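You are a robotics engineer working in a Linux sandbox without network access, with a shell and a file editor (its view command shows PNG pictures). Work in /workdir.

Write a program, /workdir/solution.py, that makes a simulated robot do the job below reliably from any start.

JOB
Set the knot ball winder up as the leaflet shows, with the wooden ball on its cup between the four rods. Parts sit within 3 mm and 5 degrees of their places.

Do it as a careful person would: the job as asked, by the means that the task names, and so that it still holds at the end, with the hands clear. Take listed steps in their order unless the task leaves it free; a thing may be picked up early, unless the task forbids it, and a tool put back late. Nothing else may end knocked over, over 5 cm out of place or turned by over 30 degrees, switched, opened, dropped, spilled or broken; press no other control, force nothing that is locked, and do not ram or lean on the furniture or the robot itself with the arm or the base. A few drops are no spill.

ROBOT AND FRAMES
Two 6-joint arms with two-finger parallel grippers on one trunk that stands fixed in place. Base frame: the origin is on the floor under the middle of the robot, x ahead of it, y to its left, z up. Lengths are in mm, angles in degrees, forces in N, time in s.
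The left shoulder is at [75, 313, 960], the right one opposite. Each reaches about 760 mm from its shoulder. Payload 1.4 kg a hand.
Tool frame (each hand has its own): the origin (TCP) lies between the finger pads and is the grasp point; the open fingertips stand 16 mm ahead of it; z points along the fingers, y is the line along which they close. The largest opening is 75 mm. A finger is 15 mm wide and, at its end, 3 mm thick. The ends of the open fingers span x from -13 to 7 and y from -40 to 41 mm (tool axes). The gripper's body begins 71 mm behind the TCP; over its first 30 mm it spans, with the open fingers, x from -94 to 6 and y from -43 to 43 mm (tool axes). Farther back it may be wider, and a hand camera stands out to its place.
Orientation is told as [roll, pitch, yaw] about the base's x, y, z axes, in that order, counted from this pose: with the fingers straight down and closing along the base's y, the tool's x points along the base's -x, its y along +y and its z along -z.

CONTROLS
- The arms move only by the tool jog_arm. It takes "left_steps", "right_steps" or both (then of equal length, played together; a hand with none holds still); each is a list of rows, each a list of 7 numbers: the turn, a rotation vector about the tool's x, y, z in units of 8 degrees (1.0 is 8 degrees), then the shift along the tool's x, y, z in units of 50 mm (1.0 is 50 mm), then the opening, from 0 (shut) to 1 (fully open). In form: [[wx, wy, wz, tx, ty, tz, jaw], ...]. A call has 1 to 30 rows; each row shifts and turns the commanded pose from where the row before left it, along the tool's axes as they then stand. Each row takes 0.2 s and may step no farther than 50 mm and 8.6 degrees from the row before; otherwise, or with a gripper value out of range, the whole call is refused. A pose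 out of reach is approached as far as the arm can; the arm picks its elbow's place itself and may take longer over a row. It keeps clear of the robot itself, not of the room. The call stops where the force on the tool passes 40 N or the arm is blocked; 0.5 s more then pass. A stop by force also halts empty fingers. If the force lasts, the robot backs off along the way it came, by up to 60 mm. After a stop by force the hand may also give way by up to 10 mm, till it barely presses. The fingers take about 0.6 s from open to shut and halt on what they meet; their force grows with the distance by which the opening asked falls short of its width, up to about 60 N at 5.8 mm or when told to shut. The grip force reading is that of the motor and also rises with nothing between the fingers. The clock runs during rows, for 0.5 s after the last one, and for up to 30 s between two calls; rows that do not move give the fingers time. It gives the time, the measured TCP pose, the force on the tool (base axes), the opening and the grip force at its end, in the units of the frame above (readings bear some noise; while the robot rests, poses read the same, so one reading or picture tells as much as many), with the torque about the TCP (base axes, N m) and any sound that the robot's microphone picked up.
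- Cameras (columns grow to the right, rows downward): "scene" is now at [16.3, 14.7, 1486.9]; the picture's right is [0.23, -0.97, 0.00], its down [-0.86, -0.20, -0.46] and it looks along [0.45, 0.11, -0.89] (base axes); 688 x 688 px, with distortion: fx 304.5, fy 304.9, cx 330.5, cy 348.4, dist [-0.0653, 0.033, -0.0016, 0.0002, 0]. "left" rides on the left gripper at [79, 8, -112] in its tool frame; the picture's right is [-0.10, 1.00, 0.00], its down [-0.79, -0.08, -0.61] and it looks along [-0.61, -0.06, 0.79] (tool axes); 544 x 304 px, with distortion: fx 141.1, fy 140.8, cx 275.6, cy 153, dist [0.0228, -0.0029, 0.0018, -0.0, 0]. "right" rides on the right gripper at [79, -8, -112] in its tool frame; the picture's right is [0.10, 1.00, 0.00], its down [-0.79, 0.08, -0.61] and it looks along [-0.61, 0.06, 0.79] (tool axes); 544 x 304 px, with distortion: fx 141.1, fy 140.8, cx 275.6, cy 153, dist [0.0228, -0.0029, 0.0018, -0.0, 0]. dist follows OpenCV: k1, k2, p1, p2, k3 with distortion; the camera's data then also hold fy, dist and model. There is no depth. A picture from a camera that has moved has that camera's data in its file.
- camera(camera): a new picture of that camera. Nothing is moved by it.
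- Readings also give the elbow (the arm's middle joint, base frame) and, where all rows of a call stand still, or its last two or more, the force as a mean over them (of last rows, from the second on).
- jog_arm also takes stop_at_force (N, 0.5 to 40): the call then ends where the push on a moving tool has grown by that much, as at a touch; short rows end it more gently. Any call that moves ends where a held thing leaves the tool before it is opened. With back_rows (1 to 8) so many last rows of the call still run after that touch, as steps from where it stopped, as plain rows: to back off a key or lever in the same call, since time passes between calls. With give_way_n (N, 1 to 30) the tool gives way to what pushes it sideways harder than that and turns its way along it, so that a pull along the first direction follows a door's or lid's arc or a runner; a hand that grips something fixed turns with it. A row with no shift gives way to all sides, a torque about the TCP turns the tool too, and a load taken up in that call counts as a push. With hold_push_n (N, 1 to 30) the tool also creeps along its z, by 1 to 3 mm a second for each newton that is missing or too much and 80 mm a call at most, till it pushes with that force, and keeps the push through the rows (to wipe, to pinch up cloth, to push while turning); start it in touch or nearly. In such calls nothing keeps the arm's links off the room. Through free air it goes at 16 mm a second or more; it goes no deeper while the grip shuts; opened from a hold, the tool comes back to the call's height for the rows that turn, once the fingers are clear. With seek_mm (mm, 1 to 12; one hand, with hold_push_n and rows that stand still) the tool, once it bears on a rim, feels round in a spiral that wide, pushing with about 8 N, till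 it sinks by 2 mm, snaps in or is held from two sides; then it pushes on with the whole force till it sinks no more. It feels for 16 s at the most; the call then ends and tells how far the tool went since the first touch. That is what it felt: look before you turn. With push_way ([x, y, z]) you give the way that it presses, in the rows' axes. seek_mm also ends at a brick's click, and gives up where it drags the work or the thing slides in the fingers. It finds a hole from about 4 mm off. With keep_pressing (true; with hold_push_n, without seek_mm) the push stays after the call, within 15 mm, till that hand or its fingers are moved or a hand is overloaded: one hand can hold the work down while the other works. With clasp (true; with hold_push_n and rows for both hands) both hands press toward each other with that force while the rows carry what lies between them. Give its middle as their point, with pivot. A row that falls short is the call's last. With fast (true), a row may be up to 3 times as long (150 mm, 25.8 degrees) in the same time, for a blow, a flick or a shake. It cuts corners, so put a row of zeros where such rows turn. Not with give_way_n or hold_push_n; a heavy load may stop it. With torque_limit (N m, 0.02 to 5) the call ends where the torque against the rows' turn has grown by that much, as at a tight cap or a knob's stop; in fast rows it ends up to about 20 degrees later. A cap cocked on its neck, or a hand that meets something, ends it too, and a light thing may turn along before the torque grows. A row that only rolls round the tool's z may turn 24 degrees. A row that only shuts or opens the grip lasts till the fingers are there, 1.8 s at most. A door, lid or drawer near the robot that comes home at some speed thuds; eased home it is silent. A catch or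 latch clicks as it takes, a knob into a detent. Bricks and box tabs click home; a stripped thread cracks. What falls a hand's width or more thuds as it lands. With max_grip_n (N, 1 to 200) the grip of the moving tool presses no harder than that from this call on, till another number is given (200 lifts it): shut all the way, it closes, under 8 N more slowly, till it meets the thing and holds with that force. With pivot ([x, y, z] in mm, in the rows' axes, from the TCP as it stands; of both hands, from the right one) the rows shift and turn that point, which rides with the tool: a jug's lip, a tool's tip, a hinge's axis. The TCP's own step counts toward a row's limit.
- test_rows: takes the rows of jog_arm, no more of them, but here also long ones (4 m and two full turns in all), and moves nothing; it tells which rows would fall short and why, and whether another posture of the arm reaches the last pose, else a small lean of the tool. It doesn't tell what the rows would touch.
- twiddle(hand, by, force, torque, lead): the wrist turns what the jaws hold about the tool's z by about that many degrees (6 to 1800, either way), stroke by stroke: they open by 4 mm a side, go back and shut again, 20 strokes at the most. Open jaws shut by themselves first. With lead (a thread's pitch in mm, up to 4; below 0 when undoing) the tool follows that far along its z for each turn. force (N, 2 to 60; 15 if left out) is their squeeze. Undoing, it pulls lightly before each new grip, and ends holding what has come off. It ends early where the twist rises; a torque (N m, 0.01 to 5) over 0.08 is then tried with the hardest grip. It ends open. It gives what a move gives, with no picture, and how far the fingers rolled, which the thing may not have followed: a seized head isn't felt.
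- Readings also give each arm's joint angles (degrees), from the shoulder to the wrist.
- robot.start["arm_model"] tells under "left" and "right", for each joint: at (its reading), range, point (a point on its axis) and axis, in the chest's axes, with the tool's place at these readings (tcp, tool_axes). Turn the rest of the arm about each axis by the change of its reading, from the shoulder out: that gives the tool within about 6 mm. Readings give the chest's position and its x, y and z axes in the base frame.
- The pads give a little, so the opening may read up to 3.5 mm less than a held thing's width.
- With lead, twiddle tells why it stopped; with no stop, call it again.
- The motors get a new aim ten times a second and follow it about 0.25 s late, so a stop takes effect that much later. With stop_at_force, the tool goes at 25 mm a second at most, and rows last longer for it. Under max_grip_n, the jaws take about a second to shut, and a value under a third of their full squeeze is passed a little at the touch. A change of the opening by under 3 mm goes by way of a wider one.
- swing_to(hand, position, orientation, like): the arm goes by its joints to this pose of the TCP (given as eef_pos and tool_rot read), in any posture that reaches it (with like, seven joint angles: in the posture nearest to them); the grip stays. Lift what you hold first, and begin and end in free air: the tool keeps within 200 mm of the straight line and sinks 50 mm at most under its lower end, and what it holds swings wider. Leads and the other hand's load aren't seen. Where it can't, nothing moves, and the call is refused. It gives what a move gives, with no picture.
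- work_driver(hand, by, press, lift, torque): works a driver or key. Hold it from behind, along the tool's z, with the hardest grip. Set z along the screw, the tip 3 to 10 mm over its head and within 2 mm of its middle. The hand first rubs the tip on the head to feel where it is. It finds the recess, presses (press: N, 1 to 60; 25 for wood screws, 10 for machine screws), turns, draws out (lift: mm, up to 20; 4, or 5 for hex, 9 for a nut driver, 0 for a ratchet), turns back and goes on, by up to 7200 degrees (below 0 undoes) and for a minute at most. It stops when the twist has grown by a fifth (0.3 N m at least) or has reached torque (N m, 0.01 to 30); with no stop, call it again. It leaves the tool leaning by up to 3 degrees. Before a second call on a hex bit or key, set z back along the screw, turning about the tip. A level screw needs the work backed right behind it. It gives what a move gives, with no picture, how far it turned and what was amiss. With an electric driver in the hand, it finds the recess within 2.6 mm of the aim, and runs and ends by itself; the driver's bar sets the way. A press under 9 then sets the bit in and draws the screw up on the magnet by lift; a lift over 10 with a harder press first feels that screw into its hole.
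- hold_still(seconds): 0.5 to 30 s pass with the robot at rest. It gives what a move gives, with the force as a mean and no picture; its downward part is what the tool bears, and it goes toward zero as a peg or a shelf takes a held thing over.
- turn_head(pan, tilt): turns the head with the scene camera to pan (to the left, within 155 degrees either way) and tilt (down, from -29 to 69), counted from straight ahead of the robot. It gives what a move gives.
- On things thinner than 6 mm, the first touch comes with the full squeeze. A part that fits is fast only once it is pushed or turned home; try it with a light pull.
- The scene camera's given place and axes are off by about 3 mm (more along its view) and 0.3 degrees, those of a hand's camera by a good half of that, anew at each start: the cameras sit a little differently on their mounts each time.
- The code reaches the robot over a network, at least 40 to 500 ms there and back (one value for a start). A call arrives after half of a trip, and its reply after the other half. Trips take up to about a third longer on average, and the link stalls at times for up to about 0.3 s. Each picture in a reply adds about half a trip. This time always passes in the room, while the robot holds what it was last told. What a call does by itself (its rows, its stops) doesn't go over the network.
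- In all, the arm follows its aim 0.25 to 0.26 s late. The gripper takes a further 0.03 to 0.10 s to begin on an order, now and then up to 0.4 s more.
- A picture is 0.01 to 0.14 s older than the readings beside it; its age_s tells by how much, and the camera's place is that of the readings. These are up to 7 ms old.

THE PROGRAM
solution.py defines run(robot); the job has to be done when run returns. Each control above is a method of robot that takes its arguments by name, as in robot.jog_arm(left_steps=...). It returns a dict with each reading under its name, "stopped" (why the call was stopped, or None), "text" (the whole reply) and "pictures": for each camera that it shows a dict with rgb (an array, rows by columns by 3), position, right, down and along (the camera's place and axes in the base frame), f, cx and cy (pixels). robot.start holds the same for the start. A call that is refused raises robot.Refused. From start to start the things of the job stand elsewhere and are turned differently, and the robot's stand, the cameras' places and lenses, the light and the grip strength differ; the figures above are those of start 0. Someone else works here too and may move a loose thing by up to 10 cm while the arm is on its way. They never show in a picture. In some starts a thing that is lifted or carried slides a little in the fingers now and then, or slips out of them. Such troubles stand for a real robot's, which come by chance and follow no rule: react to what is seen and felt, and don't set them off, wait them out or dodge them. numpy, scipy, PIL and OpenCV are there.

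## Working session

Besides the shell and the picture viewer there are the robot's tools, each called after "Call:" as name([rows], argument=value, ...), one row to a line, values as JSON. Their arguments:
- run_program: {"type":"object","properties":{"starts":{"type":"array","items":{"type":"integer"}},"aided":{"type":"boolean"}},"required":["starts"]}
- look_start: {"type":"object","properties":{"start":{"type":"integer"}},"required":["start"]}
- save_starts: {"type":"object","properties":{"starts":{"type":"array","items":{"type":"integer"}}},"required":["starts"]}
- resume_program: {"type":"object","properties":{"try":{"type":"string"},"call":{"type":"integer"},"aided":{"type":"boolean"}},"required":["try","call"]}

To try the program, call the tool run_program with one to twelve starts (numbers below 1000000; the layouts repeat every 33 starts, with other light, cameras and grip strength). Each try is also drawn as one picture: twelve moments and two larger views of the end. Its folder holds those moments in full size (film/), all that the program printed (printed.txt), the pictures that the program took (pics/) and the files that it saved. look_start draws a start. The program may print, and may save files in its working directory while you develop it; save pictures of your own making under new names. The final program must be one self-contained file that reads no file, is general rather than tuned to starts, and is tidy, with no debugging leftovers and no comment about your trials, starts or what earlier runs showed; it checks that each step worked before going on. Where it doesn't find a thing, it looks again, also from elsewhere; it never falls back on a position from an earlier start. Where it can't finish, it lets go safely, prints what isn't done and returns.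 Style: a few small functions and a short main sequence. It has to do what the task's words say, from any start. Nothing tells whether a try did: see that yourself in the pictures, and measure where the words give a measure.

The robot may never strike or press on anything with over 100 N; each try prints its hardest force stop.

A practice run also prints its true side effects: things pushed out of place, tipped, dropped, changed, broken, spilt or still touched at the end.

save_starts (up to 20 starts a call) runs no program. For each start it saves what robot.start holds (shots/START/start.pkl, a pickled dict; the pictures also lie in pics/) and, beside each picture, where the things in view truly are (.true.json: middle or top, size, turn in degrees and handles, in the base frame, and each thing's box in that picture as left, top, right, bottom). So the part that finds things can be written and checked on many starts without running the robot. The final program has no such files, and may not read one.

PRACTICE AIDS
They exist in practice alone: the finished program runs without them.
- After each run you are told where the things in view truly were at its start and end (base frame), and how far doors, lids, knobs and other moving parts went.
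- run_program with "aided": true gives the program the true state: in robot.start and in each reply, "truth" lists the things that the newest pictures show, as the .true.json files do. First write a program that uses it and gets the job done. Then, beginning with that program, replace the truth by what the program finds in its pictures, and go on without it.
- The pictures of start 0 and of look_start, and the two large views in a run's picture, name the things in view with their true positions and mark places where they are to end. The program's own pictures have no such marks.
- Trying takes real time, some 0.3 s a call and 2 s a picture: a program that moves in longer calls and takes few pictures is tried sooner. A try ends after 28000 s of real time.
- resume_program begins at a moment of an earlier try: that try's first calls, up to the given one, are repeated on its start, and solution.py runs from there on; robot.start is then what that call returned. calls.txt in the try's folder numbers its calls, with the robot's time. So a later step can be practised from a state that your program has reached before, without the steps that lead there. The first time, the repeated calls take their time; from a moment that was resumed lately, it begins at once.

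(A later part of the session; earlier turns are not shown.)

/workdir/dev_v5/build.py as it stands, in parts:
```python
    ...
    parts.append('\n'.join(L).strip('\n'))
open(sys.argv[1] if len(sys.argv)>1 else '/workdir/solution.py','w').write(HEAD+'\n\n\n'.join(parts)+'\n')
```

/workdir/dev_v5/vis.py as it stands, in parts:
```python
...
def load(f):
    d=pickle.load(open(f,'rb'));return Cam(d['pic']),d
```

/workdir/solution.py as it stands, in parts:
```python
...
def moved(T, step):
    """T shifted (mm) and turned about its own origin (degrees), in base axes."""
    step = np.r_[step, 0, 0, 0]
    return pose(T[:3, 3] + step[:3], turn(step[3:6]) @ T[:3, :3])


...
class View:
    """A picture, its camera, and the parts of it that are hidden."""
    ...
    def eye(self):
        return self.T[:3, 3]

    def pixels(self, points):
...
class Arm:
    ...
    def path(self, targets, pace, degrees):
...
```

View /workdir/runs/037_start5019/film.png

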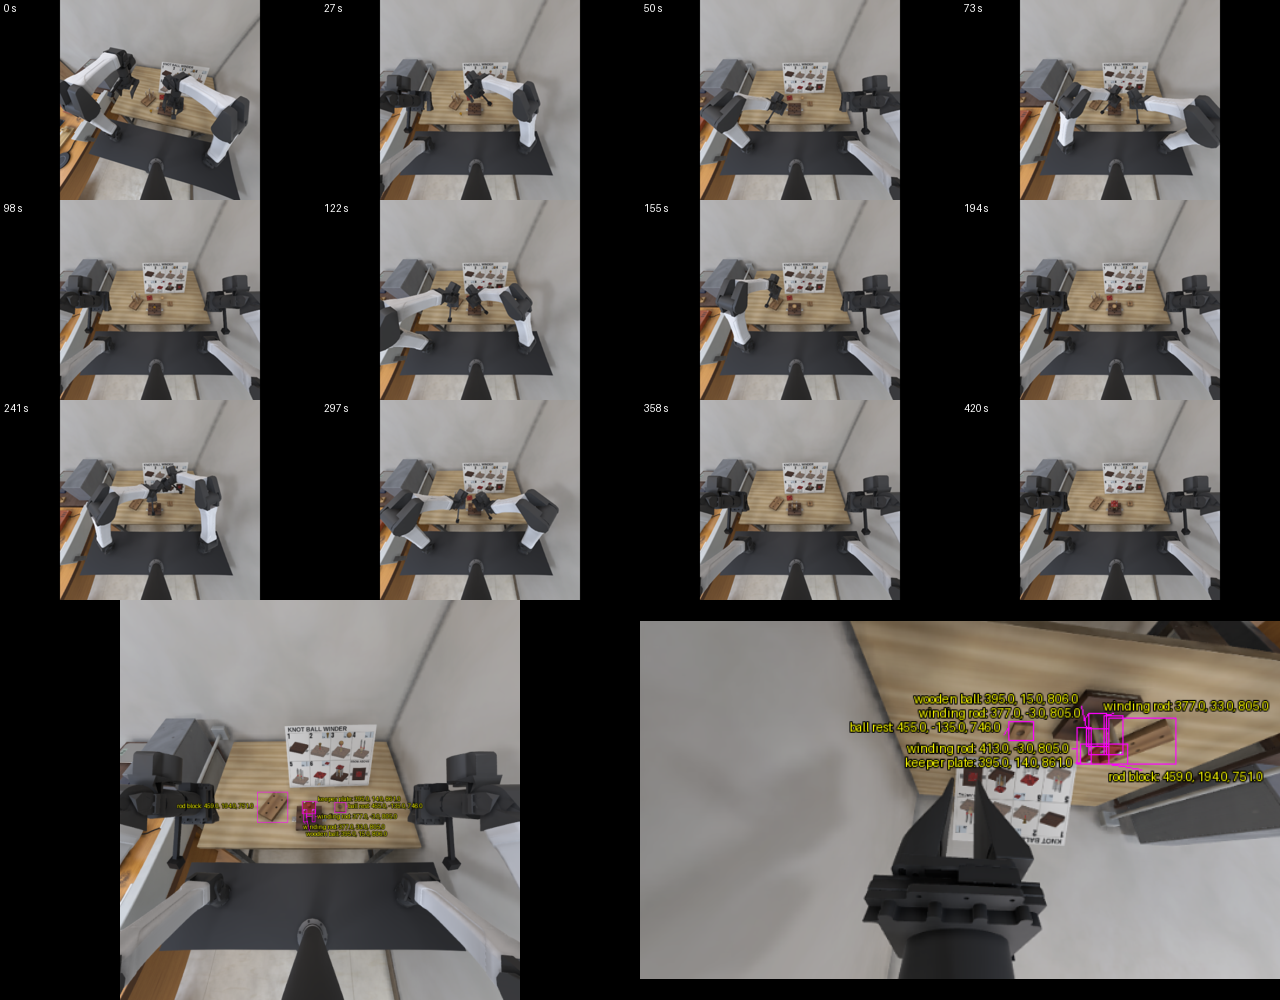

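```bash
cd /workdir && python3 - <<'E'
import cv2,glob,json,numpy as np,os
import importlib.util
s=importlib.util.spec_from_file_location('m','solution.py');m=importlib.util.module_from_spec(s);s.loader.exec_module(m)
base={5014:(395,15),5015:(445,-35),5016:(495,15),5017:(495,-85),5018:(445,-35),5019:(395,15),5020:(395,65),5021:(395,-35),5022:(495,-85),5023:(395,15),5024:(445,-35),5025:(495,15)}
T=[]
for n,b in base.items():
    fs=sorted(glob.glob(f'runs/037_start{n}/pics/*_left.png')+glob.glob(f'runs/037_start{n}/pics/*_right.png'))[-2:]
    best=None
    for f in fs:
        j=json.load(open(f[:-4]+'.json'));im=cv2.imread(f);j['rgb']=im;v=m.View(j)
        p=np.array([*b,810.]);score=v.eye[2]
        if best is None or score<best[0]:best=score,im,v.pixels(p)
    _,im,(u,w)=best
    c=cv2.getRectSubPix(im,(100,130),(float(u),float(w)))[::-1,::-1]
    c=cv2.resize(c,None,fx=2.4,fy=2.4,interpolation=cv2.INTER_CUBIC);cv2.putText(c,str(n),(4,18),0,.6,(0,255,0),2);T.append(c)
cv2.imwrite('/tmp/ends.png',np.vstack([np.hstack(T[i:i+6]) for i in (0,6)]))
R=[]
for n in (5022,5023):
    fs=sorted(glob.glob(f'runs/037_start{n}/pics/*_scene.png'));print(n,[os.path.basename(f)[:3] for f in fs])
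    fs=fs[-3:] if n==5022 else fs[2:5]
    row=[]
    for f in fs:
        c=cv2.resize(cv2.imread(f)[270:430,210:500],None,fx=1.7,fy=1.7,interpolation=cv2.INTER_CUBIC);cv2.putText(c,f'{n} {os.path.basename(f)[:3]}',(4,18),0,.6,(0,255,0),2);row.append(c)
    R.append(np.hstack(row))
cv2.imwrite('/tmp/moved.png',np.vstack(R))
E
```

```text
5022 ['000', '004', '023', '082', '126', '271', '313', '369', '425', '447', '448']
5023 ['000', '004', '023', '049', '050', '104', '150', '218', '273', '340', '392']
```

View /tmp/ends.png

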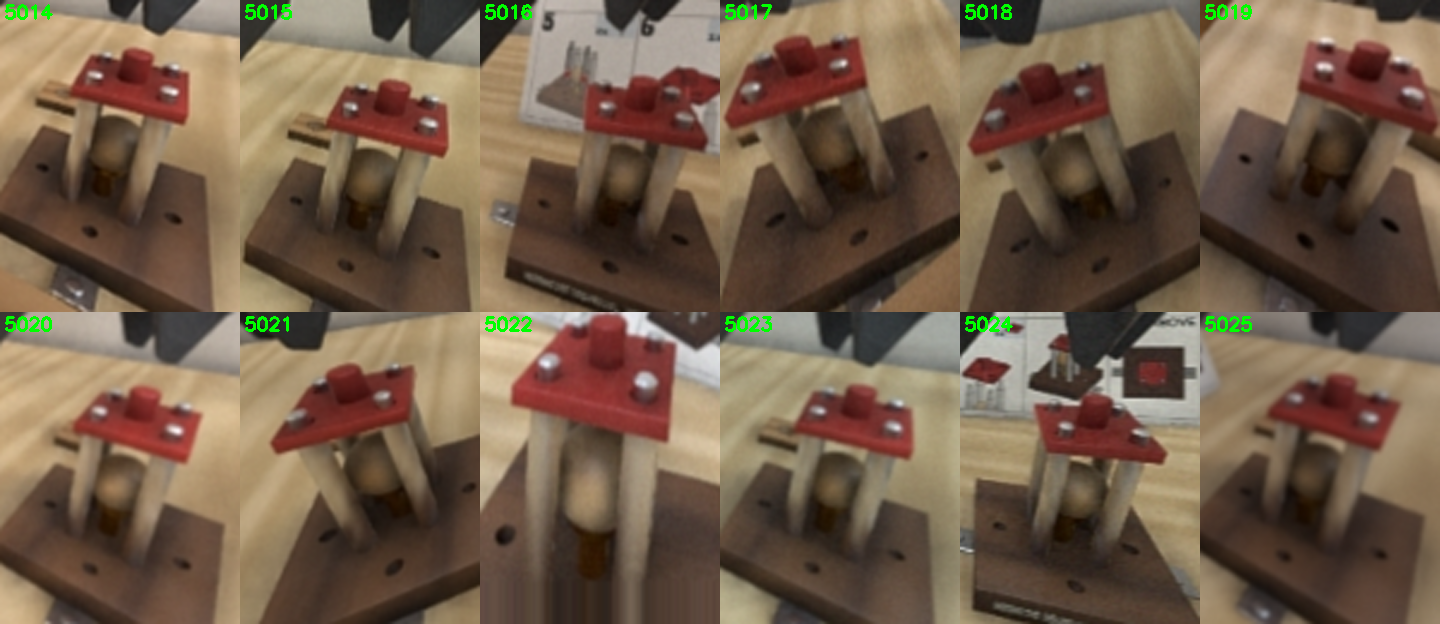

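View /tmp/moved.png

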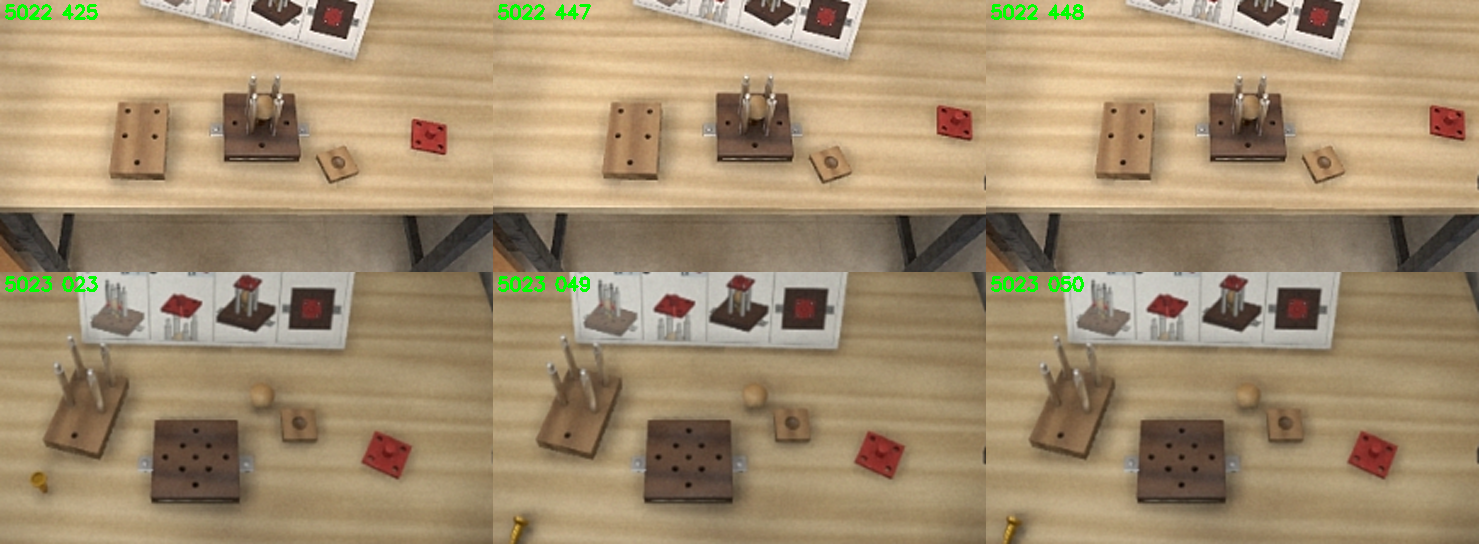

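```bash
cd /workdir && python3 - <<'E'
import cv2,glob,json,numpy as np,os
R=[]
for n,a,b in ((5022,425,440),(5023,23,42)):
    fs=[f for f in sorted(glob.glob(f'runs/037_start{n}/pics/*.png')) if a<int(os.path.basename(f)[:3])<b and 'scene' not in f][:4]
    row=[]
    for f in fs:
        j=json.load(open(f[:-4]+'.json'));print(n,os.path.basename(f),np.round(j['position']))
        c=cv2.imread(f)[:,90:460].copy();cv2.putText(c,f'{n} {os.path.basename(f)[:-4]}',(4,18),0,.6,(0,255,0),2);row.append(c)
    while len(row)<4:row.append(0*row[0])
    R.append(np.hstack(row))
cv2.imwrite('/tmp/ev.png',np.vstack(R))
E
```

```text
5022 429_right.png [ 359. -351.  971.]
5022 431_right.png [ 360. -352.  894.]
5022 433_right.png [ 359. -353.  858.]
5022 437_left.png [338. 130. 963.]
5023 028_left.png [235. 254. 972.]
5023 030_left.png [236. 254. 906.]
5023 033_left.png [235. 254. 871.]
5023 038_left.png [306. 170. 960.]
```

View /tmp/ev.png

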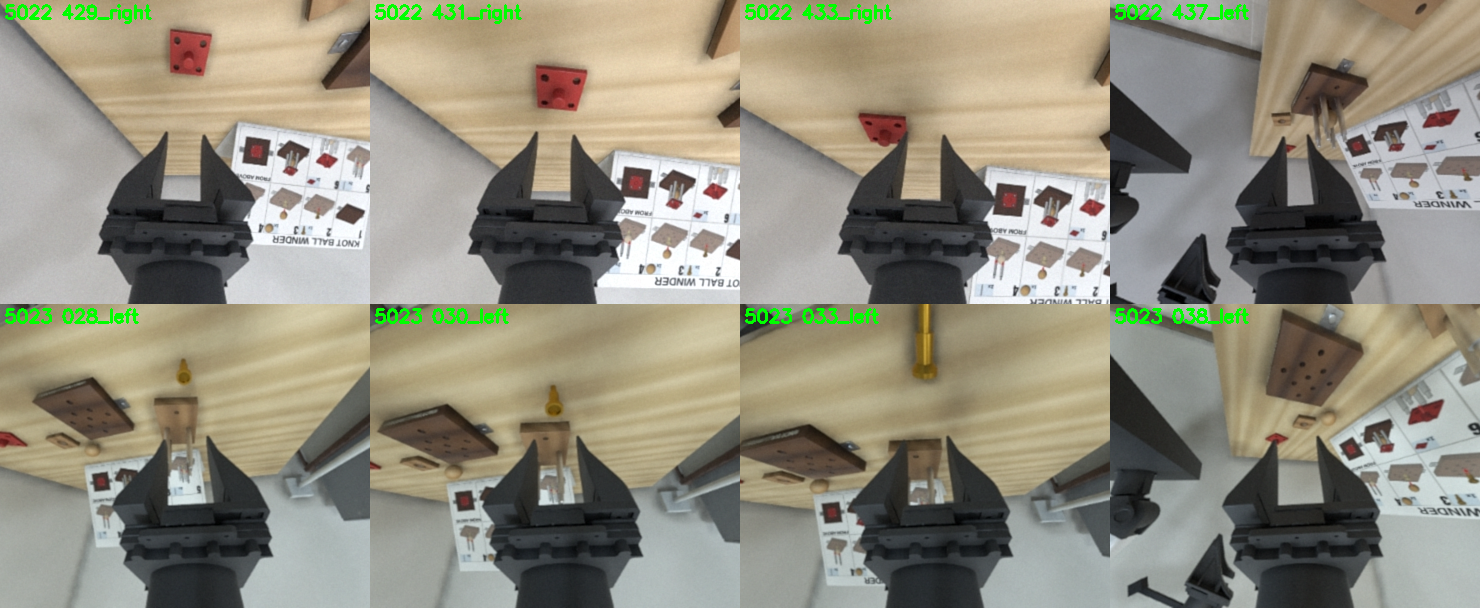

